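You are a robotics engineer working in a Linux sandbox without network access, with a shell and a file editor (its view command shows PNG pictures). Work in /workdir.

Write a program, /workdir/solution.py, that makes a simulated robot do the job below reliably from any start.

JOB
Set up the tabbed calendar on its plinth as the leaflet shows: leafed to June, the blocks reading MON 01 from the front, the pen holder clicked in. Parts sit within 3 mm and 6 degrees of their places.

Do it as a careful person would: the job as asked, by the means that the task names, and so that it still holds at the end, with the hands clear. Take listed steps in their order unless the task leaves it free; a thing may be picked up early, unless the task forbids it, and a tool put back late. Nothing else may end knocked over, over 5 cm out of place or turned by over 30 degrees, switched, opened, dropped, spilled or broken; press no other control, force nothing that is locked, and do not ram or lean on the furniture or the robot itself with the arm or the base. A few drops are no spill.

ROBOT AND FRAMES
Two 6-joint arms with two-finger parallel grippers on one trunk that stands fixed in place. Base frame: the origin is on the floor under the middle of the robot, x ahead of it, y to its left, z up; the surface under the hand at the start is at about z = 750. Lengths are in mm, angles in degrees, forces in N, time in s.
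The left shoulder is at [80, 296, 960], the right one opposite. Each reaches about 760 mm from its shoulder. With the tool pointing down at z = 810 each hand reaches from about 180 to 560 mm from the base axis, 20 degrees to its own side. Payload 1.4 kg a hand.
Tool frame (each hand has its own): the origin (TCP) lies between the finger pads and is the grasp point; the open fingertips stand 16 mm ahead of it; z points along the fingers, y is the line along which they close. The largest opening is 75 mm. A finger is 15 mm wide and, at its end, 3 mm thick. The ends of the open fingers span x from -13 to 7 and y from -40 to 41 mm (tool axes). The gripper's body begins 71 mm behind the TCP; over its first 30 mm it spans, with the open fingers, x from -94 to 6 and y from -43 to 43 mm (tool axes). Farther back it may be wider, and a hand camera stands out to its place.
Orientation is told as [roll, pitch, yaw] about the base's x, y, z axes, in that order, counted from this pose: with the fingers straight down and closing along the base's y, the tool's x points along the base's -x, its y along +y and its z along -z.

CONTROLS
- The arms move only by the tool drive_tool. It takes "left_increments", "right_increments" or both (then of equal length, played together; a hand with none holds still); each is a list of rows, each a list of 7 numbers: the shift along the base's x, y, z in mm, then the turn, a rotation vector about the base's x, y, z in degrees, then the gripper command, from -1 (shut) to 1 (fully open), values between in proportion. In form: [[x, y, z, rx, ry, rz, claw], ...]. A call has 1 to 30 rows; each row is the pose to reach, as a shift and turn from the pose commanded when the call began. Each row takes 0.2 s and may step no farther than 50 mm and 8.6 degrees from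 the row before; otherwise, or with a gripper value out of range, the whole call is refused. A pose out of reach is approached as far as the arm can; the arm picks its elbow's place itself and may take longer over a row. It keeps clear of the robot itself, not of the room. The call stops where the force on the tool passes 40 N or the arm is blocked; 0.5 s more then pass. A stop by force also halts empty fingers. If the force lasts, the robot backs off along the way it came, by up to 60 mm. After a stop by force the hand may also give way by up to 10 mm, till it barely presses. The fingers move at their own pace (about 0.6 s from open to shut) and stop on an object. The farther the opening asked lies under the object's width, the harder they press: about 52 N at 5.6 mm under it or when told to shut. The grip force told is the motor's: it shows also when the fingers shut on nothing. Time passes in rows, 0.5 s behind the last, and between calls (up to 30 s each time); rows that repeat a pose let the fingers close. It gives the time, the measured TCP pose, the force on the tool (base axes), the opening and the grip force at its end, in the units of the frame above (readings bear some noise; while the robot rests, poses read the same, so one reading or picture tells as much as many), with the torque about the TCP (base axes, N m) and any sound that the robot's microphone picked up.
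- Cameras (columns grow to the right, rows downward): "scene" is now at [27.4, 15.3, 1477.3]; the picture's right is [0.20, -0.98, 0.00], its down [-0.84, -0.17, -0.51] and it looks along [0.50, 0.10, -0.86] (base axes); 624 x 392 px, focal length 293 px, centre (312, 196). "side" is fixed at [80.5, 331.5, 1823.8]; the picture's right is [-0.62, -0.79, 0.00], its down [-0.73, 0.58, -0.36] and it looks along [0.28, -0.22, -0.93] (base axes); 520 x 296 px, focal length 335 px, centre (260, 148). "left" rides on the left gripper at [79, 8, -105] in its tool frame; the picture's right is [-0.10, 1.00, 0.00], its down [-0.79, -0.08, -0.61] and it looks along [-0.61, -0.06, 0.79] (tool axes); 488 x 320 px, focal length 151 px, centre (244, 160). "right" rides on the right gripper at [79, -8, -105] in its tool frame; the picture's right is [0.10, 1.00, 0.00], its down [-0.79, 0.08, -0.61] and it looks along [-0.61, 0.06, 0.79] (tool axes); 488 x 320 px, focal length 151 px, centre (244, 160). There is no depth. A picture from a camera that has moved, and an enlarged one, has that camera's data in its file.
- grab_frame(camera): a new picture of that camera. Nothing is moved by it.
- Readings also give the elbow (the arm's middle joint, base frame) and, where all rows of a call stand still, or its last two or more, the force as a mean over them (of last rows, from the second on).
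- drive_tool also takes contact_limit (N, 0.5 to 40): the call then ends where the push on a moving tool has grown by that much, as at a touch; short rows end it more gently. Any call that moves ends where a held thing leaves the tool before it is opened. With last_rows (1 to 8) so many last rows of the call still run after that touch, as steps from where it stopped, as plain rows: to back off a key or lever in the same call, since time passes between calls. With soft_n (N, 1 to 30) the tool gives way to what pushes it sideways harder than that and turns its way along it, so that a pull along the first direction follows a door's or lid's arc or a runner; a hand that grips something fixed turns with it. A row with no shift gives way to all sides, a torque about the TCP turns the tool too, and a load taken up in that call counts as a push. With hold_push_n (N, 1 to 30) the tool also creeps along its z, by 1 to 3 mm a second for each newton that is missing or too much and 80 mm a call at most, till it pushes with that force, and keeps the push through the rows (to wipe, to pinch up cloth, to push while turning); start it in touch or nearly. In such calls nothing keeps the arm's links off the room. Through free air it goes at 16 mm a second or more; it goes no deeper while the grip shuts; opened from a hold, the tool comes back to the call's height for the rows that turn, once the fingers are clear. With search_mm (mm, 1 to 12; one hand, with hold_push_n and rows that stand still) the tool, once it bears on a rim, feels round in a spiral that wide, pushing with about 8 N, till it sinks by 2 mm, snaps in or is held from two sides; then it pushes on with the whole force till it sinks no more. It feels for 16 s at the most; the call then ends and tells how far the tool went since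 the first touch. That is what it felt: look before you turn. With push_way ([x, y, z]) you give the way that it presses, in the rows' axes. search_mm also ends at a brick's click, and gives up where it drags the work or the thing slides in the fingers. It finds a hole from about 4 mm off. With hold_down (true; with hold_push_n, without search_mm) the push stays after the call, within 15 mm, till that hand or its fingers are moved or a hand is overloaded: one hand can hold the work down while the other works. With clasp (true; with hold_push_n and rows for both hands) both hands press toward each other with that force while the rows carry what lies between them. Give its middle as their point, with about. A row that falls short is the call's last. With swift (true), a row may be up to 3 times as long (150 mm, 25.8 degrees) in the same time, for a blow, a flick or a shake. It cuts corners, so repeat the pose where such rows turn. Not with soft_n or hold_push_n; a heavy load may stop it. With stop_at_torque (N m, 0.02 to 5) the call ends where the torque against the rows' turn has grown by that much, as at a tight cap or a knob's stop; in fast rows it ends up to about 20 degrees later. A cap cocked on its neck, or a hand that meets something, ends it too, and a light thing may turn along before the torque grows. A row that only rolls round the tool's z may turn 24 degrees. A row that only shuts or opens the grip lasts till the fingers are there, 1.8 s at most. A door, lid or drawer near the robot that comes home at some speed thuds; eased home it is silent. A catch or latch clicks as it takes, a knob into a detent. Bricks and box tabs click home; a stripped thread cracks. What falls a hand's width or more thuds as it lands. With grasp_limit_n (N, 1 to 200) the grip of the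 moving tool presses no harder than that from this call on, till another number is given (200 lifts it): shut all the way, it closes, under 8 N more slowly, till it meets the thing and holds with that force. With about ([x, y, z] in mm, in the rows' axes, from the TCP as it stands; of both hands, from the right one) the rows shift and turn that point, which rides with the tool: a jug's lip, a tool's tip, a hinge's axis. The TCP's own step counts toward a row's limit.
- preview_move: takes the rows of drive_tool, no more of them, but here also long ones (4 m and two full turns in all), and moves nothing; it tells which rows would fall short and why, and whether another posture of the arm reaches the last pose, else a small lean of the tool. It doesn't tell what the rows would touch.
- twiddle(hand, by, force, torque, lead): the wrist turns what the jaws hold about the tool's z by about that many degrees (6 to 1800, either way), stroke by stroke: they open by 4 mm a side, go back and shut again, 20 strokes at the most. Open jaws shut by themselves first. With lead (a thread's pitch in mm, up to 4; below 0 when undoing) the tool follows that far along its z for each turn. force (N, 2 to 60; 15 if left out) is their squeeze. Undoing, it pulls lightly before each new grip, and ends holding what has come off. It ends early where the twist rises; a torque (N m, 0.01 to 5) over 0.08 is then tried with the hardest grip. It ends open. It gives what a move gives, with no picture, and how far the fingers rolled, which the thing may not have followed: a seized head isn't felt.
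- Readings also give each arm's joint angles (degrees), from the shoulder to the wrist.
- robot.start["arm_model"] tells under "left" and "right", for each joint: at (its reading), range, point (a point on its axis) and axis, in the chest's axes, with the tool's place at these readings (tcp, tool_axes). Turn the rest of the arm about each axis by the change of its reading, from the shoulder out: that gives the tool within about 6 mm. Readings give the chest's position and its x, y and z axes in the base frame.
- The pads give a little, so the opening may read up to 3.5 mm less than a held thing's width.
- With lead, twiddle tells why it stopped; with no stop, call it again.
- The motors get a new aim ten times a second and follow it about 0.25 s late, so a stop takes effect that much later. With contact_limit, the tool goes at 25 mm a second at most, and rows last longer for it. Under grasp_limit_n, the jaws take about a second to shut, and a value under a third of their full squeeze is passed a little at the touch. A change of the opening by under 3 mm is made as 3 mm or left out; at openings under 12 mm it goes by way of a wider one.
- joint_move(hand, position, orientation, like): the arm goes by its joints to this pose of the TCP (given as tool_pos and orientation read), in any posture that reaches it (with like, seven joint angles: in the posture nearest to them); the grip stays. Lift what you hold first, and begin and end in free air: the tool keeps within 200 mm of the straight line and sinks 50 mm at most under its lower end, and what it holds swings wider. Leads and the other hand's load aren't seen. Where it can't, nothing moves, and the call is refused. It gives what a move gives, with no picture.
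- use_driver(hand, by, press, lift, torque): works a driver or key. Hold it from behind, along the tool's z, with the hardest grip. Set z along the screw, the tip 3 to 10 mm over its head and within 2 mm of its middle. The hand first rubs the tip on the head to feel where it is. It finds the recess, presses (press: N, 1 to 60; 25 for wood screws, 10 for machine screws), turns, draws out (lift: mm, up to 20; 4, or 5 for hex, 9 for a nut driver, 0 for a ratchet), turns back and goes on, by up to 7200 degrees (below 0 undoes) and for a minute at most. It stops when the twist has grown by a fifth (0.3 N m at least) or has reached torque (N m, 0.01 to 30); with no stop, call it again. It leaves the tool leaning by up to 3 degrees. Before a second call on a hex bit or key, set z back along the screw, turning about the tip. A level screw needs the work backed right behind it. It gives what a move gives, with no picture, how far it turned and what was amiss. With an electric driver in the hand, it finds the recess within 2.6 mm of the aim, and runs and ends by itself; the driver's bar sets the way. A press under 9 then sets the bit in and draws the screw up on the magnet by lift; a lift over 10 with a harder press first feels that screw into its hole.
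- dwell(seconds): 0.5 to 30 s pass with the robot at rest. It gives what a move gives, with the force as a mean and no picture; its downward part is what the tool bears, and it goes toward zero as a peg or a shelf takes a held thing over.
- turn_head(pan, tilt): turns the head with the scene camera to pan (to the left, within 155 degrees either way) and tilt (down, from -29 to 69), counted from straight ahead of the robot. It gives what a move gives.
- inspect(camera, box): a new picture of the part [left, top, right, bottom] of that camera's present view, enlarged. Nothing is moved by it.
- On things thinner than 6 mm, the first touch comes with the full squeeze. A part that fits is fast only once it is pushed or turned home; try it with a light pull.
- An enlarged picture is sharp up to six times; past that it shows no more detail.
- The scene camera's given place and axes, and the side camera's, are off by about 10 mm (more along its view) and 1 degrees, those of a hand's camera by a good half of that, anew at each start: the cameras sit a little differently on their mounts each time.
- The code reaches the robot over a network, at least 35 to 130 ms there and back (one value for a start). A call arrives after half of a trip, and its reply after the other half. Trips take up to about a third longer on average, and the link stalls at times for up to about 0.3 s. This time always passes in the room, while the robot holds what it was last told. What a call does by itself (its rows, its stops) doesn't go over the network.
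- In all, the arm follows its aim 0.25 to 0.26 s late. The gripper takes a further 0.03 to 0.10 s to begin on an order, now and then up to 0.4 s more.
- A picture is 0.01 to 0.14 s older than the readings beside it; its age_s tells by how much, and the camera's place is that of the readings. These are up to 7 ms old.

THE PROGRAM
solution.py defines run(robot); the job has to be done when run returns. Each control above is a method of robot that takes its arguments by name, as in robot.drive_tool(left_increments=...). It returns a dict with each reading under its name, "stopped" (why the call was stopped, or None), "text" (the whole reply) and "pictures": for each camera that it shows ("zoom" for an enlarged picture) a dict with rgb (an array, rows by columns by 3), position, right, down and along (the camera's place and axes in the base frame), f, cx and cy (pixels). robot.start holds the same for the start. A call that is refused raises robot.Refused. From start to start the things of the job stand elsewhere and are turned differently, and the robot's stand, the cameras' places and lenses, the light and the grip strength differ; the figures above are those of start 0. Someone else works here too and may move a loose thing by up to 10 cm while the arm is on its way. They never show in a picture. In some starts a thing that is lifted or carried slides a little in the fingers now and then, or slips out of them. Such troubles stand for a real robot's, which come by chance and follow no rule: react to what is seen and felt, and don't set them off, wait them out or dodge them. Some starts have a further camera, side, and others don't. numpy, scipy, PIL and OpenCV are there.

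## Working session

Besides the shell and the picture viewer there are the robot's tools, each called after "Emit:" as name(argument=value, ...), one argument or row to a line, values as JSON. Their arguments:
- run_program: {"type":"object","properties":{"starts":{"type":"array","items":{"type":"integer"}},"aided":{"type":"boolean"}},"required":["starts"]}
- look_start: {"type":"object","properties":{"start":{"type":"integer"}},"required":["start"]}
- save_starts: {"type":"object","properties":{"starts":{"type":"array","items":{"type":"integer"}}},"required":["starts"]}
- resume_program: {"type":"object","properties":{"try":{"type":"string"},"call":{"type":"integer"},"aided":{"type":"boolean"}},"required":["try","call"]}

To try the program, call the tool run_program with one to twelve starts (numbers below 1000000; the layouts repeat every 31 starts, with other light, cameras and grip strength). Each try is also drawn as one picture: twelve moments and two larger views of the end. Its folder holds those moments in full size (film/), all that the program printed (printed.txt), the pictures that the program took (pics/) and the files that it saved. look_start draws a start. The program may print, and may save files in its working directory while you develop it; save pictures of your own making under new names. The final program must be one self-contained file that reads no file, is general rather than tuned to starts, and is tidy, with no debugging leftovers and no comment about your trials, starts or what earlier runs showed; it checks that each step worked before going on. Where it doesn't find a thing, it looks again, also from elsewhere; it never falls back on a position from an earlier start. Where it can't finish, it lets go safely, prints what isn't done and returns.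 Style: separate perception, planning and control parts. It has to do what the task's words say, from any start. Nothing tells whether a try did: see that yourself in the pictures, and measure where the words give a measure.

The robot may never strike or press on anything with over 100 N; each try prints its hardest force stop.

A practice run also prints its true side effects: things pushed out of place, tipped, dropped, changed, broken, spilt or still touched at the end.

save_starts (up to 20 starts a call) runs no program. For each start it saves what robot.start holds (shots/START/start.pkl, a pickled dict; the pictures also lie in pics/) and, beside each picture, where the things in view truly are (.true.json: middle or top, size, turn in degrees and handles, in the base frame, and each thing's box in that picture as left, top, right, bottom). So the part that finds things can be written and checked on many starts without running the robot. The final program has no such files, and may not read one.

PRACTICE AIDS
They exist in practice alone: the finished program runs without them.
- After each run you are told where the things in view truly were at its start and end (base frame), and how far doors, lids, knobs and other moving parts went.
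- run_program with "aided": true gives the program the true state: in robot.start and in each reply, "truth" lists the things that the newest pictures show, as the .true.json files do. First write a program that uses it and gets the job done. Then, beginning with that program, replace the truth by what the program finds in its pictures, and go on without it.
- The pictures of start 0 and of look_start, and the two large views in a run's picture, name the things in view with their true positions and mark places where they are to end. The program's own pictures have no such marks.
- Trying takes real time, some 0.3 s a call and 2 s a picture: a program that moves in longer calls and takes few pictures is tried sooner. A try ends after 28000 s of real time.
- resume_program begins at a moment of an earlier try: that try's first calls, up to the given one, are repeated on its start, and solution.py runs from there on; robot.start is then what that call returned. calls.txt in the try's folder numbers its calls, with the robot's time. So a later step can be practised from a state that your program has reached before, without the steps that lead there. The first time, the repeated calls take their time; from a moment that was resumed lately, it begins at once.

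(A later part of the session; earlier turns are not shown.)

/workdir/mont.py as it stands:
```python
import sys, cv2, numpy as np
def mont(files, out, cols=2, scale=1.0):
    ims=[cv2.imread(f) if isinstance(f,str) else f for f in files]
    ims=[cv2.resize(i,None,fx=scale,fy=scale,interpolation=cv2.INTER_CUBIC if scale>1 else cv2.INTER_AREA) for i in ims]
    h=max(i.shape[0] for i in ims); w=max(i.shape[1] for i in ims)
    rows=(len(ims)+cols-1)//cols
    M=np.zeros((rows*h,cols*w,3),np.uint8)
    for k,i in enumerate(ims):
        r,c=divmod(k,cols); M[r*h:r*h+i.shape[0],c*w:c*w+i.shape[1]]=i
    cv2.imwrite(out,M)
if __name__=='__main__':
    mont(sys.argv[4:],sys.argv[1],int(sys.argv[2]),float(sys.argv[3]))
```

Emit:
run_program(
  starts=[107,111,103,104,96,101],
  aided=true,
)

```text
start 107: the program crashed; ended at 178 s after 146 calls; force stops 0; side effects: set calendar january is still touched; set calendar february is still touched; set calendar march is still touched; picture: runs/093_start107/film.png
truly, at the start (base frame, mm): calendar plinth middle [512.0, 116.0, 764.0], turned -90.0 degrees; date cube middle [352.0, 155.0, 770.0], turned 13.0 degrees; tabbed calendar middle [482.0, 454.0, 794.0], turned -90.0 degrees; weekday block middle [412.0, -156.0, 770.0], turned -82.0 degrees; date cube middle [362.0, -175.0, 770.0], turned 99.0 degrees; desk pen middle [581.0, -177.0, 827.0], turned -90.0 degrees; pen holder middle [582.0, -119.0, 807.0], turned -90.0 degrees; desk pad middle [484.0, 154.0, 752.0], turned -90.0 degrees; pen middle [450.0, -555.0, 755.0], turned 5.0 degrees; pen middle [490.0, -510.0, 755.0], turned -10.0 degrees; highlighter middle [470.0, -605.0, 759.0], turned -4.0 degrees; back board middle [471.0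, 454.0, 792.0], turned to -0.0 degrees (shut 0.0, open 28.0); tabbed january leaf middle [491.0, 452.0, 798.0], turned to -0.0 degrees (shut 0.0, open 329.0); tabbed march leaf middle [491.0, 452.0, 798.0], turned to -0.0 degrees (shut 0.0, open 329.0); tabbed may leaf middle [492.0, 452.0, 797.0], turned to -0.0 degrees (shut 0.0, open 329.0); tabbed july leaf middle [492.0, 452.0, 797.0], turned to -0.0 degrees (shut 0.0, open 329.0)
truly, at the end (base frame, mm): calendar plinth middle [504.0, 88.0, 764.0], turned -90.0 degrees; date cube middle [352.0, 155.0, 770.0], turned 13.0 degrees; tabbed calendar middle [516.0, -4.0, 778.0], turned -144.0 degrees; weekday block middle [412.0, -156.0, 770.0], turned -82.0 degrees; date cube middle [362.0, -175.0, 770.0], turned 99.0 degrees; desk pen middle [581.0, -177.0, 827.0], turned -90.0 degrees; pen holder middle [582.0, -119.0, 807.0], turned -90.0 degrees; tabbed november leaf middle [520.0, -13.0, 779.0], turned to -0.0 degrees (shut 0.0, open 329.0); tabbed september leaf middle [520.0, -13.0, 780.0], turned to -0.0 degrees (shut 0.0, open 329.0); tabbed july leaf middle [520.0, -13.0, 780.0], turned to -0.0 degrees (shut 0.0, open 329.0); tabbed december leaf middle [523.0, -11.0, 779.0], turned to -0.0 degrees (shut 0.0, open 329.0); tabbed may leaf middle [519.0, -12.0, 781.0], turned to -0.0 degrees (shut 0.0, open 329.0); tabbed october leaf middle [523.0, -11.0, 780.0], turned to -0.0 degrees (shut 0.0, open 329.0); tabbed march leaf middle [519.0, -12.0, 781.0], turned to -0.0 degrees (shut 0.0, open 329.0); tabbed august leaf middle [523.0, -10.0, 780.0], turned to -0.0 degrees (shut 0.0, open 329.0); tabbed january leaf middle [519.0, -12.0, 782.0], turned to -0.0 degrees (shut 0.0, open 329.0)
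truly, parts that move: back board turns from 0 (shut) to 28 (open) degrees: -0 at the start, -0 to -0 on the way, -0 at the end; tabbed january leaf turns from 0 (shut) to 329 (open) degrees: -0 at the start, -0 to -0 on the way, -0 at the end; tabbed march leaf turns from 0 (shut) to 329 (open) degrees: -0 at the start, -0 to -0 on the way, -0 at the end; tabbed may leaf turns from 0 (shut) to 329 (open) degrees: -0 at the start, -0 to -0 on the way, -0 at the end; tabbed july leaf turns from 0 (shut) to 329 (open) degrees: -0 at the start, -0 to -0 on the way, -0 at the end; tabbed february leaf turns from 0 (shut) to 329 (open) degrees: -0 at the start, -0 to -0 on the way, -0 at the end; tabbed april leaf turns from 0 (shut) to 329 (open) degrees: -0 at the start, -0 to -0 on the way, -0 at the end; tabbed june leaf turns from 0 (shut) to 329 (open) degrees: -0 at the start, -0 to -0 on the way, -0 at the end
Trouble: the calendar slipped from the right hand.
Traceback (most recent call last):
  File "solution.py", line 4, in run
    def run(robot): drops.calendar_test(robot,1)
                    ~~~~~~~~~~~~~~~~~~~^^^^^^^^^
  File "/workdir/dev/drops.py", line 55, in calendar_test
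    print(j.achieve(j.calendar_stands,j.stand_calendar,6));j.withdraw()
          ~~~~~~~~~^^^^^^^^^^^^^^^^^^^^^^^^^^^^^^^^^^^^^^
  File "/workdir/dev/lab3.py", line 100, in ach
    return _ach(j,w(is_done,1),w(attempt,0),tries)
  File "/workdir/src/job.py", line 512, in achieve
    attempt()
    ~~~~~~~^^
  File "/workdir/dev/lab3.py", line 87, in g
    try: r=f()
           ~^^
  File "/workdir/src/job.py", line 116, in stand_calendar
    return self.lay_on_riser()
           ~~~~~~~~~~~~~~~~~^^
  File "/workdir/src/job.py", line 140, in lay_on_riser
    hand.press(shifted(lying @ grip, -4 * Z), -1.5 * Z)
    ~~~~~~~~~~^^^^^^^^^^^^^^^^^^^^^^^^^^^^^^^^^^^^^^^^^
  File "/workdir/dev/lab3.py", line 123, in press
    r=_press(s,goal,force,rows);j=sys._getframe(1).f_locals.get('self');t=isinstance(j,Job) and true_of(j,j.move.name)
                                                                                                          ^^^^^^^^^^^
AttributeError: 'NoneType' object has no attribute 'name'

start 111: the program ran to its end; ended at 129 s after 109 calls; force stops 0; side effects: none; picture: runs/093_start111/film.png
truly, at the start (base frame, mm): calendar plinth middle [466.0, -38.0, 764.0], turned -90.0 degrees; date cube middle [306.0, 8.0, 770.0], turned -103.0 degrees; tabbed calendar middle [433.0, 300.0, 794.0], turned -90.0 degrees; weekday block middle [368.0, -310.0, 770.0], turned -82.0 degrees; date cube middle [439.0, -388.0, 770.0], turned 40.0 degrees; desk pen middle [537.0, -330.0, 827.0], turned -90.0 degrees; pen holder middle [538.0, -272.0, 807.0], turned -90.0 degrees; drilled block middle [538.0, -300.0, 772.0], turned -90.0 degrees; desk pad middle [438.0, 0.0, 752.0], turned -90.0 degrees; back board middle [422.0,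 300.0, 792.0], turned to -0.0 degrees (shut 0.0, open 28.0); tabbed january leaf middle [442.0, 298.0, 798.0], turned to -0.0 degrees (shut 0.0, open 329.0); tabbed march leaf middle [443.0, 298.0, 798.0], turned to -0.0 degrees (shut 0.0, open 329.0); tabbed may leaf middle [443.0, 298.0, 797.0], turned to -0.0 degrees (shut 0.0, open 329.0); tabbed july leaf middle [443.0, 298.0, 797.0], turned to -0.0 degrees (shut 0.0, open 329.0); tabbed september leaf middle [444.0, 298.0, 796.0], turned to -0.0 degrees (shut 0.0, open 329.0); tabbed november leaf middle [444.0, 298.0, 796.0], turned to -0.0 degrees (shut 0.0, open 329.0)
truly, at the end (base frame, mm): calendar plinth middle [466.0, -38.0, 764.0], turned -90.0 degrees; date cube middle [306.0, 8.0, 770.0], turned -103.0 degrees; tabbed calendar middle [547.0, -13.0, 776.0], turned -93.0 degrees; weekday block middle [368.0, -310.0, 770.0], turned -82.0 degrees; date cube middle [439.0, -388.0, 770.0], turned 40.0 degrees; desk pen middle [537.0, -330.0, 827.0], turned -90.0 degrees; pen holder middle [538.0, -272.0, 807.0], turned -90.0 degrees; pen middle [440.0, -660.0, 755.0], turned -10.0 degrees; memo block middle [460.0, 298.0, 773.0], turned -92.0 degrees; pen middle [400.0, -705.0, 755.0], turned 5.0 degrees; highlighter middle [420.0, -755.0, 759.0], turned -4.0 degrees; drilled block middle [538.0, -300.0, 772.0], turned -90.0 degrees
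truly, parts that move: back board turns from 0 (shut) to 28 (open) degrees: -0 at the start, -0 to -0 on the way, -0 at the end; tabbed january leaf turns from 0 (shut) to 329 (open) degrees: -0 at the start, -0 to -0 on the way, -0 at the end; tabbed march leaf turns from 0 (shut) to 329 (open) degrees: -0 at the start, -0 to -0 on the way, -0 at the end; tabbed may leaf turns from 0 (shut) to 329 (open) degrees: -0 at the start, -0 to -0 on the way, -0 at the end; tabbed july leaf turns from 0 (shut) to 329 (open) degrees: -0 at the start, -0 to -0 on the way, -0 at the end; tabbed september leaf turns from 0 (shut) to 329 (open) degrees: -0 at the start, -0 to -0 on the way, -0 at the end; tabbed november leaf turns from 0 (shut) to 329 (open) degrees: -0 at the start, -0 to -0 on the way, -0 at the end; tabbed february leaf turns from 0 (shut) to 329 (open) degrees: -0 at the start, -0 to -0 on the way, -0 at the end
Trouble: the calendar slipped from the right hand.
Trouble: the fallen calendar is out of reach.
Trouble: the fallen calendar is out of reach.
Trouble: the fallen calendar is out of reach.
Trouble: the fallen calendar is out of reach.
Trouble: the fallen calendar is out of reach.
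False

start 103: the program ran to its end; ended at 406 s after 244 calls; force stops 0; side effects: none; picture: runs/093_start103/film.png
truly, at the start (base frame, mm): calendar plinth middle [466.0, 62.0, 764.0], turned -90.0 degrees; date cube middle [303.0, -261.0, 770.0], turned -145.0 degrees; tabbed calendar middle [433.0, 400.0, 794.0], turned -90.0 degrees; weekday block middle [378.0, -217.0, 770.0], turned -101.0 degrees; date cube middle [401.0, -339.0, 769.0], turned -60.0 degrees; desk pen middle [537.0, -230.0, 827.0], turned -90.0 degrees; pen holder middle [538.0, -172.0, 807.0], turned -90.0 degrees; desk pad middle [438.0, 100.0, 752.0], turned -90.0 degrees; pen middle [400.0, -605.0, 755.0], turned 5.0 degrees; pen middle [440.0, -560.0, 755.0], turned -10.0 degrees; highlighter middle [420.0, -655.0, 759.0], turned -4.0 degrees; back board middle [422.0, 400.0, 792.0], turned to -0.0 degrees (shut 0.0, open 28.0); tabbed january leaf middle [442.0, 398.0, 798.0], turned to -0.0 degrees (shut 0.0, open 329.0); tabbed march leaf middle [443.0, 398.0, 798.0], turned to -0.0 degrees (shut 0.0, open 329.0); tabbed may leaf middle [443.0, 398.0, 797.0], turned to -0.0 degrees (shut 0.0, open 329.0); tabbed july leaf middle [443.0, 398.0, 797.0], turned to -0.0 degrees (shut 0.0, open 329.0)
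truly, at the end (base frame, mm): calendar plinth middle [466.0, 63.0, 764.0], turned -90.0 degrees; date cube middle [303.0, -261.0, 770.0], turned -145.0 degrees; tabbed calendar middle [434.0, 23.0, 780.0], turned 120.0 degrees; weekday block middle [378.0, -217.0, 770.0], turned -101.0 degrees; date cube middle [401.0, -339.0, 769.0], turned -60.0 degrees; desk pen middle [537.0, -230.0, 827.0], turned -90.0 degrees; pen holder middle [538.0, -172.0, 807.0], turned -90.0 degrees; memo block middle [463.0, 400.0, 773.0], turned -90.0 degrees; pen middle [400.0, -605.0, 755.0], turned 5.0 degrees; pen middle [440.0, -560.0, 755.0], turned -10.0 degrees; highlighter middle [420.0, -655.0, 759.0], turned -4.0 degrees; pad of post slips middle [370.0, -800.0, 754.0], turned -86.0 degrees; sticky notes middle [590.0, -630.0, 755.0], turned -78.0 degrees
truly, parts that move: back board turns from 0 (shut) to 28 (open) degrees: -0 at the start, -0 to -0 on the way, -0 at the end; tabbed january leaf turns from 0 (shut) to 329 (open) degrees: -0 at the start, -0 to -0 on the way, -0 at the end; tabbed march leaf turns from 0 (shut) to 329 (open) degrees: -0 at the start, -0 to -0 on the way, 0 at the end; tabbed may leaf turns from 0 (shut) to 329 (open) degrees: -0 at the start, -0 to 0.1 on the way, 0.1 at the end; tabbed july leaf turns from 0 (shut) to 329 (open) degrees: -0 at the start, -0 to 0.1 on the way, 0.1 at the end; tabbed february leaf turns from 0 (shut) to 329 (open) degrees: -0 at the start, -0 to -0 on the way, 0 at the end; tabbed april leaf turns from 0 (shut) to 329 (open) degrees: -0 at the start, -0 to -0 on the way, 0 at the end; tabbed june leaf turns from 0 (shut) to 329 (open) degrees: -0 at the start, -0 to 0.1 on the way, 0.1 at the end
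Trouble: the calendar slipped from the right hand.
Trouble: the calendar is nowhere to be seen.
Trouble: the calendar is nowhere to be seen.
Trouble: the calendar is nowhere to be seen.
Trouble: the calendar is nowhere to be seen.
Trouble: the calendar is nowhere to be seen.
Trouble: the calendar is nowhere to be seen.
False

start 104: the program crashed; ended at 99 s after 81 calls; force stops 0; side effects: set calendar january is still touched; set calendar february is still touched; picture: runs/093_start104/film.png
truly, at the start (base frame, mm): calendar plinth middle [466.0, 62.0, 764.0], turned -90.0 degrees; date cube middle [283.0, -119.0, 770.0], turned 106.0 degrees; tabbed calendar middle [433.0, 400.0, 794.0], turned -90.0 degrees; weekday block middle [391.0, -213.0, 770.0], turned 173.0 degrees; date cube middle [347.0, -278.0, 770.0], turned 63.0 degrees; desk pen middle [537.0, -230.0, 827.0], turned -90.0 degrees; pen holder middle [538.0, -172.0, 807.0], turned -90.0 degrees; desk pad middle [438.0, 100.0, 752.0], turned -90.0 degrees; pen middle [400.0, -605.0, 755.0], turned 5.0 degrees; pen middle [440.0, -560.0, 755.0], turned -10.0 degrees; highlighter middle [420.0, -655.0, 759.0], turned -4.0 degrees; back board middle [422.0, 400.0, 792.0], turned to -0.0 degrees (shut 0.0, open 28.0); tabbed january leaf middle [442.0, 398.0, 798.0], turned to -0.0 degrees (shut 0.0, open 329.0); tabbed march leaf middle [443.0, 398.0, 798.0], turned to -0.0 degrees (shut 0.0, open 329.0); tabbed may leaf middle [443.0, 398.0, 797.0], turned to -0.0 degrees (shut 0.0, open 329.0); tabbed july leaf middle [443.0, 398.0, 797.0], turned to -0.0 degrees (shut 0.0, open 329.0)
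truly, at the end (base frame, mm): calendar plinth middle [466.0, 62.0, 764.0], turned -90.0 degrees; date cube middle [283.0, -119.0, 770.0], turned 106.0 degrees; tabbed calendar middle [468.0, 366.0, 797.0], turned -88.0 degrees; weekday block middle [391.0, -213.0, 770.0], turned 173.0 degrees; date cube middle [347.0, -278.0, 770.0], turned 63.0 degrees; desk pen middle [537.0, -230.0, 827.0], turned -90.0 degrees; pen holder middle [538.0, -172.0, 807.0], turned -90.0 degrees; tabbed november leaf middle [479.0, 364.0, 797.0], turned to -0.0 degrees (shut 0.0, open 329.0); tabbed december leaf middle [479.0, 368.0, 797.0], turned to -0.0 degrees (shut 0.0, open 329.0); tabbed september leaf middle [479.0, 364.0, 797.0], turned to -0.0 degrees (shut 0.0, open 329.0); tabbed october leaf middle [479.0, 368.0, 797.0], turned to -0.0 degrees (shut 0.0, open 329.0); tabbed july leaf middle [478.0, 364.0, 798.0], turned to -0.0 degrees (shut 0.0, open 329.0); tabbed august leaf middle [478.0, 368.0, 798.0], turned to -0.0 degrees (shut 0.0, open 329.0); tabbed may leaf middle [478.0, 364.0, 798.0], turned to -0.0 degrees (shut 0.0, open 329.0); tabbed june leaf middle [478.0, 368.0, 798.0], turned to -0.0 degrees (shut 0.0, open 329.0); tabbed march leaf middle [478.0, 364.0, 799.0], turned to -0.0 degrees (shut 0.0, open 329.0)
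truly, parts that move: back board turns from 0 (shut) to 28 (open) degrees: -0 at the start, -0 to -0 on the way, -0 at the end; tabbed january leaf turns from 0 (shut) to 329 (open) degrees: -0 at the start, -0 to -0 on the way, -0 at the end; tabbed march leaf turns from 0 (shut) to 329 (open) degrees: -0 at the start, -0 to -0 on the way, -0 at the end; tabbed may leaf turns from 0 (shut) to 329 (open) degrees: -0 at the start, -0 to -0 on the way, -0 at the end; tabbed july leaf turns from 0 (shut) to 329 (open) degrees: -0 at the start, -0 to -0 on the way, -0 at the end; tabbed february leaf turns from 0 (shut) to 329 (open) degrees: -0 at the start, -0 to -0 on the way, -0 at the end; tabbed april leaf turns from 0 (shut) to 329 (open) degrees: -0 at the start, -0 to -0 on the way, -0 at the end; tabbed june leaf turns from 0 (shut) to 329 (open) degrees: -0 at the start, -0 to -0 on the way, -0 at the end
Trouble: the calendar slipped from the left hand.
Traceback (most recent call last):
  File "solution.py", line 4, in run
    def run(robot): drops.calendar_test(robot,1)
                    ~~~~~~~~~~~~~~~~~~~^^^^^^^^^
  File "/workdir/dev/drops.py", line 55, in calendar_test
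    print(j.achieve(j.calendar_stands,j.stand_calendar,6));j.withdraw()
          ~~~~~~~~~^^^^^^^^^^^^^^^^^^^^^^^^^^^^^^^^^^^^^^
  File "/workdir/dev/lab3.py", line 100, in ach
    return _ach(j,w(is_done,1),w(attempt,0),tries)
  File "/workdir/src/job.py", line 512, in achieve
    attempt()
    ~~~~~~~^^
  File "/workdir/dev/lab3.py", line 87, in g
    try: r=f()
           ~^^
  File "/workdir/src/job.py", line 116, in stand_calendar
    return self.lay_on_riser()
           ~~~~~~~~~~~~~~~~~^^
  File "/workdir/src/job.py", line 140, in lay_on_riser
    hand.press(shifted(lying @ grip, -4 * Z), -1.5 * Z)
    ~~~~~~~~~~^^^^^^^^^^^^^^^^^^^^^^^^^^^^^^^^^^^^^^^^^
  File "/workdir/dev/lab3.py", line 123, in press
    r=_press(s,goal,force,rows);j=sys._getframe(1).f_locals.get('self');t=isinstance(j,Job) and true_of(j,j.move.name)
                                                                                                          ^^^^^^^^^^^
AttributeError: 'NoneType' object has no attribute 'name'

start 96: the program crashed; ended at 101 s after 82 calls; force stops 0; side effects: set calendar january is still touched; set calendar february is still touched; set calendar march is still touched; picture: runs/093_start96/film.png
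truly, at the start (base frame, mm): calendar plinth middle [510.0, 42.0, 764.0], turned -90.0 degrees; date cube middle [654.0, -266.0, 768.0], turned 10.0 degrees; tabbed calendar middle [480.0, 379.0, 794.0], turned -90.0 degrees; weekday block middle [396.0, -213.0, 770.0], turned -174.0 degrees; date cube middle [467.0, -317.0, 770.0], turned -122.0 degrees; desk pen middle [579.0, -251.0, 827.0], turned -90.0 degrees; pen holder middle [580.0, -193.0, 807.0], turned -90.0 degrees; desk pad middle [482.0, 79.0, 752.0], turned -90.0 degrees; back board middle [468.0, 379.0, 792.0], turned to -0.0 degrees (shut 0.0, open 28.0); tabbed january leaf middle [488.0, 377.0, 798.0], turned to -0.0 degrees (shut 0.0, open 329.0); tabbed march leaf middle [489.0, 377.0, 798.0], turned to -0.0 degrees (shut 0.0, open 329.0); tabbed may leaf middle [489.0, 377.0, 797.0], turned to -0.0 degrees (shut 0.0, open 329.0); tabbed july leaf middle [489.0, 377.0, 797.0], turned to -0.0 degrees (shut 0.0, open 329.0); tabbed september leaf middle [490.0, 377.0, 796.0], turned to -0.0 degrees (shut 0.0, open 329.0); tabbed november leaf middle [490.0, 377.0, 796.0], turned to -0.0 degrees (shut 0.0, open 329.0); tabbed february leaf middle [488.0, 381.0, 798.0], turned to -0.0 degrees (shut 0.0, open 329.0)
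truly, at the end (base frame, mm): calendar plinth middle [510.0, 42.0, 764.0], turned -90.0 degrees; date cube middle [654.0, -266.0, 768.0], turned 10.0 degrees; tabbed calendar middle [523.0, 244.0, 792.0], turned -81.0 degrees; weekday block middle [396.0, -213.0, 770.0], turned -174.0 degrees; date cube middle [467.0, -317.0, 770.0], turned -122.0 degrees; desk pen middle [579.0, -251.0, 827.0], turned -90.0 degrees; pen holder middle [580.0, -193.0, 807.0], turned -90.0 degrees; tabbed december leaf middle [533.0, 248.0, 792.0], turned to -0.0 degrees (shut 0.0, open 329.0); tabbed november leaf middle [534.0, 244.0, 792.0], turned to -0.0 degrees (shut 0.0, open 329.0); tabbed october leaf middle [533.0, 248.0, 792.0], turned to -0.0 degrees (shut 0.0, open 329.0); tabbed september leaf middle [534.0, 244.0, 792.0], turned to -0.0 degrees (shut 0.0, open 329.0); tabbed august leaf middle [533.0, 248.0, 793.0], turned to -0.0 degrees (shut 0.0, open 329.0); tabbed july leaf middle [533.0, 244.0, 793.0], turned to -0.0 degrees (shut 0.0, open 329.0); tabbed june leaf middle [533.0, 248.0, 793.0], turned to -0.0 degrees (shut 0.0, open 329.0); tabbed may leaf middle [533.0, 244.0, 793.0], turned to -0.0 degrees (shut 0.0, open 329.0); tabbed april leaf middle [532.0, 248.0, 794.0], turned to -0.0 degrees (shut 0.0, open 329.0)
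truly, parts that move: back board turns from 0 (shut) to 28 (open) degrees: -0 at the start, -0 to -0 on the way, -0 at the end; tabbed january leaf turns from 0 (shut) to 329 (open) degrees: -0 at the start, -0 to -0 on the way, -0 at the end; tabbed march leaf turns from 0 (shut) to 329 (open) degrees: -0 at the start, -0 to -0 on the way, -0 at the end; tabbed may leaf turns from 0 (shut) to 329 (open) degrees: -0 at the start, -0 to -0 on the way, -0 at the end; tabbed july leaf turns from 0 (shut) to 329 (open) degrees: -0 at the start, -0 to -0 on the way, -0 at the end; tabbed september leaf turns from 0 (shut) to 329 (open) degrees: -0 at the start, -0 to -0 on the way, -0 at the end; tabbed november leaf turns from 0 (shut) to 329 (open) degrees: -0 at the start, -0 to -0 on the way, -0 at the end; tabbed february leaf turns from 0 (shut) to 329 (open) degrees: -0 at the start, -0 to -0 on the way, -0 at the end
Trouble: the calendar slipped from the left hand.
Traceback (most recent call last):
  File "solution.py", line 4, in run
    def run(robot): drops.calendar_test(robot,1)
                    ~~~~~~~~~~~~~~~~~~~^^^^^^^^^
  File "/workdir/dev/drops.py", line 55, in calendar_test
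    print(j.achieve(j.calendar_stands,j.stand_calendar,6));j.withdraw()
          ~~~~~~~~~^^^^^^^^^^^^^^^^^^^^^^^^^^^^^^^^^^^^^^
  File "/workdir/dev/lab3.py", line 100, in ach
    return _ach(j,w(is_done,1),w(attempt,0),tries)
  File "/workdir/src/job.py", line 512, in achieve
    attempt()
    ~~~~~~~^^
  File "/workdir/dev/lab3.py", line 87, in g
    try: r=f()
           ~^^
  File "/workdir/src/job.py", line 116, in stand_calendar
    return self.lay_on_riser()
           ~~~~~~~~~~~~~~~~~^^
  File "/workdir/src/job.py", line 140, in lay_on_riser
    hand.press(shifted(lying @ grip, -4 * Z), -1.5 * Z)
    ~~~~~~~~~~^^^^^^^^^^^^^^^^^^^^^^^^^^^^^^^^^^^^^^^^^
  File "/workdir/dev/lab3.py", line 123, in press
    r=_press(s,goal,force,rows);j=sys._getframe(1).f_locals.get('self');t=isinstance(j,Job) and true_of(j,j.move.name)
                                                                                                          ^^^^^^^^^^^
AttributeError: 'NoneType' object has no attribute 'name'

start 101: the program ran to its end; ended at 124 s after 108 calls; force stops 0; side effects: none; picture: runs/093_start101/film.png
truly, at the start (base frame, mm): calendar plinth middle [455.0, -82.0, 764.0], turned -90.0 degrees; date cube middle [443.0, -450.0, 770.0], turned 46.0 degrees; tabbed calendar middle [423.0, 256.0, 794.0], turned -90.0 degrees; weekday block middle [356.0, -354.0, 770.0], turned -82.0 degrees; date cube middle [296.0, -284.0, 770.0], turned -98.0 degrees; desk pen middle [525.0, -375.0, 827.0], turned -90.0 degrees; pen holder middle [526.0, -317.0, 807.0], turned -90.0 degrees; desk pad middle [427.0, -44.0, 752.0], turned -90.0 degrees; back board middle [412.0, 256.0, 792.0], turned to -0.0 degrees (shut 0.0, open 28.0); tabbed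 january leaf middle [432.0, 254.0, 798.0], turned to -0.0 degrees (shut 0.0, open 329.0); tabbed march leaf middle [432.0, 254.0, 798.0], turned to -0.0 degrees (shut 0.0, open 329.0); tabbed may leaf middle [433.0, 254.0, 797.0], turned to -0.0 degrees (shut 0.0, open 329.0); tabbed july leaf middle [433.0, 254.0, 797.0], turned to -0.0 degrees (shut 0.0, open 329.0); tabbed september leaf middle [433.0, 254.0, 796.0], turned to -0.0 degrees (shut 0.0, open 329.0); tabbed november leaf middle [434.0, 254.0, 796.0], turned to -0.0 degrees (shut 0.0, open 329.0); tabbed february leaf middle [432.0, 257.0, 798.0], turned to -0.0 degrees (shut 0.0, open 329.0)
truly, at the end (base frame, mm): calendar plinth middle [455.0, -82.0, 764.0], turned -90.0 degrees; date cube middle [443.0, -450.0, 770.0], turned 46.0 degrees; tabbed calendar middle [528.0, 8.0, 776.0], turned -108.0 degrees; weekday block middle [356.0, -354.0, 770.0], turned -82.0 degrees; date cube middle [296.0, -284.0, 770.0], turned -98.0 degrees; desk pen middle [525.0, -375.0, 827.0], turned -90.0 degrees; pen holder middle [526.0, -317.0, 807.0], turned -90.0 degrees; memo block middle [438.0, 256.0, 773.0], turned -96.0 degrees; pen middle [440.0, -710.0, 755.0], turned -10.0 degrees; drilled block middle [526.0, -345.0, 772.0], turned -90.0 degrees; pen middle [400.0, -755.0, 755.0], turned 5.0 degrees; highlighter middle [420.0, -805.0, 759.0], turned -4.0 degrees
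truly, parts that move: back board turns from 0 (shut) to 28 (open) degrees: -0 at the start, -0 to -0 on the way, -0 at the end; tabbed january leaf turns from 0 (shut) to 329 (open) degrees: -0 at the start, -0 to -0 on the way, -0 at the end; tabbed march leaf turns from 0 (shut) to 329 (open) degrees: -0 at the start, -0 to -0 on the way, -0 at the end; tabbed may leaf turns from 0 (shut) to 329 (open) degrees: -0 at the start, -0 to -0 on the way, -0 at the end; tabbed july leaf turns from 0 (shut) to 329 (open) degrees: -0 at the start, -0 to -0 on the way, -0 at the end; tabbed september leaf turns from 0 (shut) to 329 (open) degrees: -0 at the start, -0 to -0 on the way, -0 at the end; tabbed november leaf turns from 0 (shut) to 329 (open) degrees: -0 at the start, -0 to -0 on the way, -0 at the end; tabbed february leaf turns from 0 (shut) to 329 (open) degrees: -0 at the start, -0 to -0 on the way, -0 at the end
Trouble: the calendar slipped from the right hand.
Trouble: the fallen calendar is out of reach.
Trouble: the fallen calendar is out of reach.
Trouble: the fallen calendar is out of reach.
Trouble: the fallen calendar is out of reach.
Trouble: the fallen calendar is out of reach.
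False
```

```bash
cd /workdir && sed -i "s/t=isinstance(j,Job) and true_of/t=isinstance(j,Job) and j.move and true_of/" dev/lab3.py && grep -h "DROPPED" runs/093*/log.txt; python3 - <<'E'
import cv2,glob,sys
sys.path.insert(0,'/workdir')
from mont import mont
ims=[]
for s in (101,103,104,107,111,96):
    f=sorted(glob.glob(f'/workdir/runs/093_start{s}/dbg*trouble_head.jpg'))[-1];im=cv2.imread(f);ims.append(im[60:460,150:750])
mont(ims,'/tmp/m.png',3,0.9)
E
ls runs/093*/state_*|tr '\n' ' '|sed 's#runs/093_##g'
```

```text
## DROPPED calendar right 10 28 call 85
## DROPPED calendar right 23 29 call 88
## DROPPED calendar left 2 15 call 67
## DROPPED calendar right 0 30 call 127
## DROPPED calendar right 17 29 call 86
## DROPPED calendar left 7 15 call 67
start101/state_102.pkl start101/state_105.pkl start101/state_108.pkl start101/state_2.pkl start101/state_48.pkl start101/state_49.pkl start101/state_50.pkl start101/state_93.pkl start101/state_96.pkl start101/state_99.pkl start103/state_2.pkl start103/state_47.pkl start103/state_48.pkl start103/state_49.pkl start104/state_2.pkl start104/state_47.pkl start104/state_48.pkl start104/state_49.pkl start104/state_75.pkl start107/state_135.pkl start107/state_2.pkl start107/state_49.pkl start107/state_50.pkl start107/state_89.pkl start107/state_90.pkl start111/state_100.pkl start111/state_103.pkl start111/state_106.pkl start111/state_109.pkl start111/state_2.pkl start111/state_47.pkl start111/state_48.pkl start111/state_49.pkl start111/state_94.pkl start111/state_97.pkl start96/state_2.pkl start96/state_47.pkl start96/state_48.pkl start96/state_49.pkl start96/state_75.pkl 
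```

View /tmp/m.png

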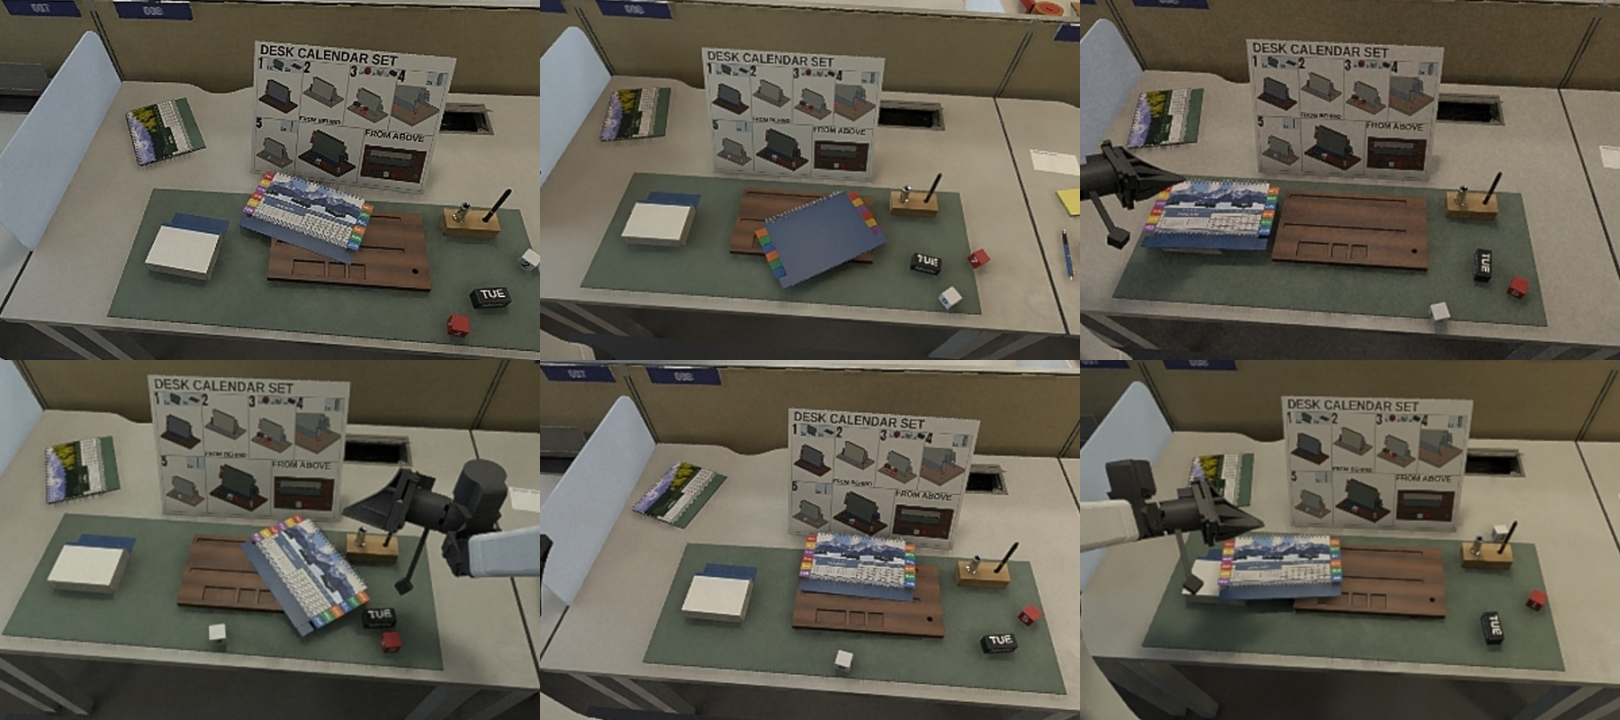

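```bash
cd /workdir && ls && ls src dev backup && cat solution.py | tail -20 && wc src/*.py && cat rs && cat sm && cat sd
```

```text
backup
build.py
dbg
dev
final.py
mont.py
pics
py
rd
rs
runs
sd
shots
show
sm
solution.py
src
start0
tr
backup:
final_074.py
src_0618
src_0700
src_0830
src_0930
src_1130
src_1300

dev:
__pycache__
base.py
blockplan.py
blockset.py
cover.py
crop.py
driver_blocks.py
driver_full.py
drops.py
ed.py
flat.py
grips.py
kin.py
lab.py
lab2.py
lab3.py
mdl0.py
mock.py
off.py
offroom.py
offsurvey.py
replay.py
rodplan.py
state29.pkl
util.py
wrap.py

src:
__pycache__
arms.py
cell.py
eyes.py
geometry.py
header.txt
job.py
parts.py
plans.py
room.py
survey.py
vision.py
import sys; sys.path.insert(0,'/workdir/dev')
from lab3 import *
import drops
def run(robot): drops.calendar_test(robot,1)
   313   1640  14972 src/arms.py
   107    523   4932 src/cell.py
   108    548   4889 src/eyes.py
   128    363   3097 src/geometry.py
   550   3179  29180 src/job.py
   323   2324  17160 src/parts.py
   469   3294  23626 src/plans.py
   186   1035   8719 src/room.py
   296   2001  17098 src/survey.py
   457   2923  23481 src/vision.py
  2937  17830 147154 total
#!/bin/bash
# rs RUN CALL [RUN CALL ...] : make solution.py resume from the state whose clock matches; no args: plain dev wrapper
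cp /workdir/dev/wrap.py /workdir/solution.py
if [ -n "$1" ]; then l=""; while [ -n "$1" ]; do l="$l'/workdir/runs/$1/state_$2.pkl',"; shift 2; done
echo "def run(robot): resume(robot,min([$l],key=lambda p:abs(pickle.load(open(p,'rb')).link.readings['clock']-robot.start['clock'])))" >> /workdir/solution.py; fi
exit 0
#!/bin/bash
# sm RUN : short summary of the checks and attempts
for r in "$@"; do d=$(ls -d /workdir/runs/$r*); for x in $d; do echo "== $(basename $x)"; grep -E '^##|HALT' $x/log.txt | awk '/^## (is_ready|get_ready|plinth_is_handy True|calendar_stands False|turn_leaf|seat_.* None|shows_june False)/{next} /is_seated.*False \[ *-?[0-9][0-9][0-9]/{next} {print}' | sed -E 's/ +/ /g; s/^## //; s/\[ /[/g' | awk '{ if ($1 ~ /is_seated/ && !last) {sub(/ t [0-9.]+ .*/,"")} print }' | cut -c1-170; grep '^## ' $x/log.txt | grep -E 'cale\[' | tail -1 | sed -E 's/.* t [0-9.]+ /END /; s/ +/ /g; s/\[ /[/g'; done; done
#!/bin/bash
for x in $(ls -d /workdir/runs/$1*); do echo "== $(basename $x)"; grep -E '^## (at|move|TROUBLE|DROPPED)|HALT' $x/log.txt | awk '{a[NR]=$0} END{for(i=1;i<=NR;i++){ if (a[i+1]~/DROPPED/||a[i+2]~/DROPPED/||a[i-1]~/DROPPED/) continue; print a[i]}}' | sed -E 's/ +/ /g; s/^## //; s/\[ /[/g; s/ t [0-9.]+ .*//; s/\. / /g; s/\.\]/]/g; s/DROPPED ([a-z]+) .* call/D \1/; s/^(at|move) [a-z]+/ \1/' | uniq -w 45 | cut -c1-150| awk '/^ move/{printf " |%s",$0;next}{printf "\n%s",$0}' | tail -n +2; echo; grep '^## ' $x/log.txt | grep -E 'cale\[' | tail -1 | sed -E 's/.* t [0-9.]+ /END /; s/ +/ /g; s/\[ /[/g'; done
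```

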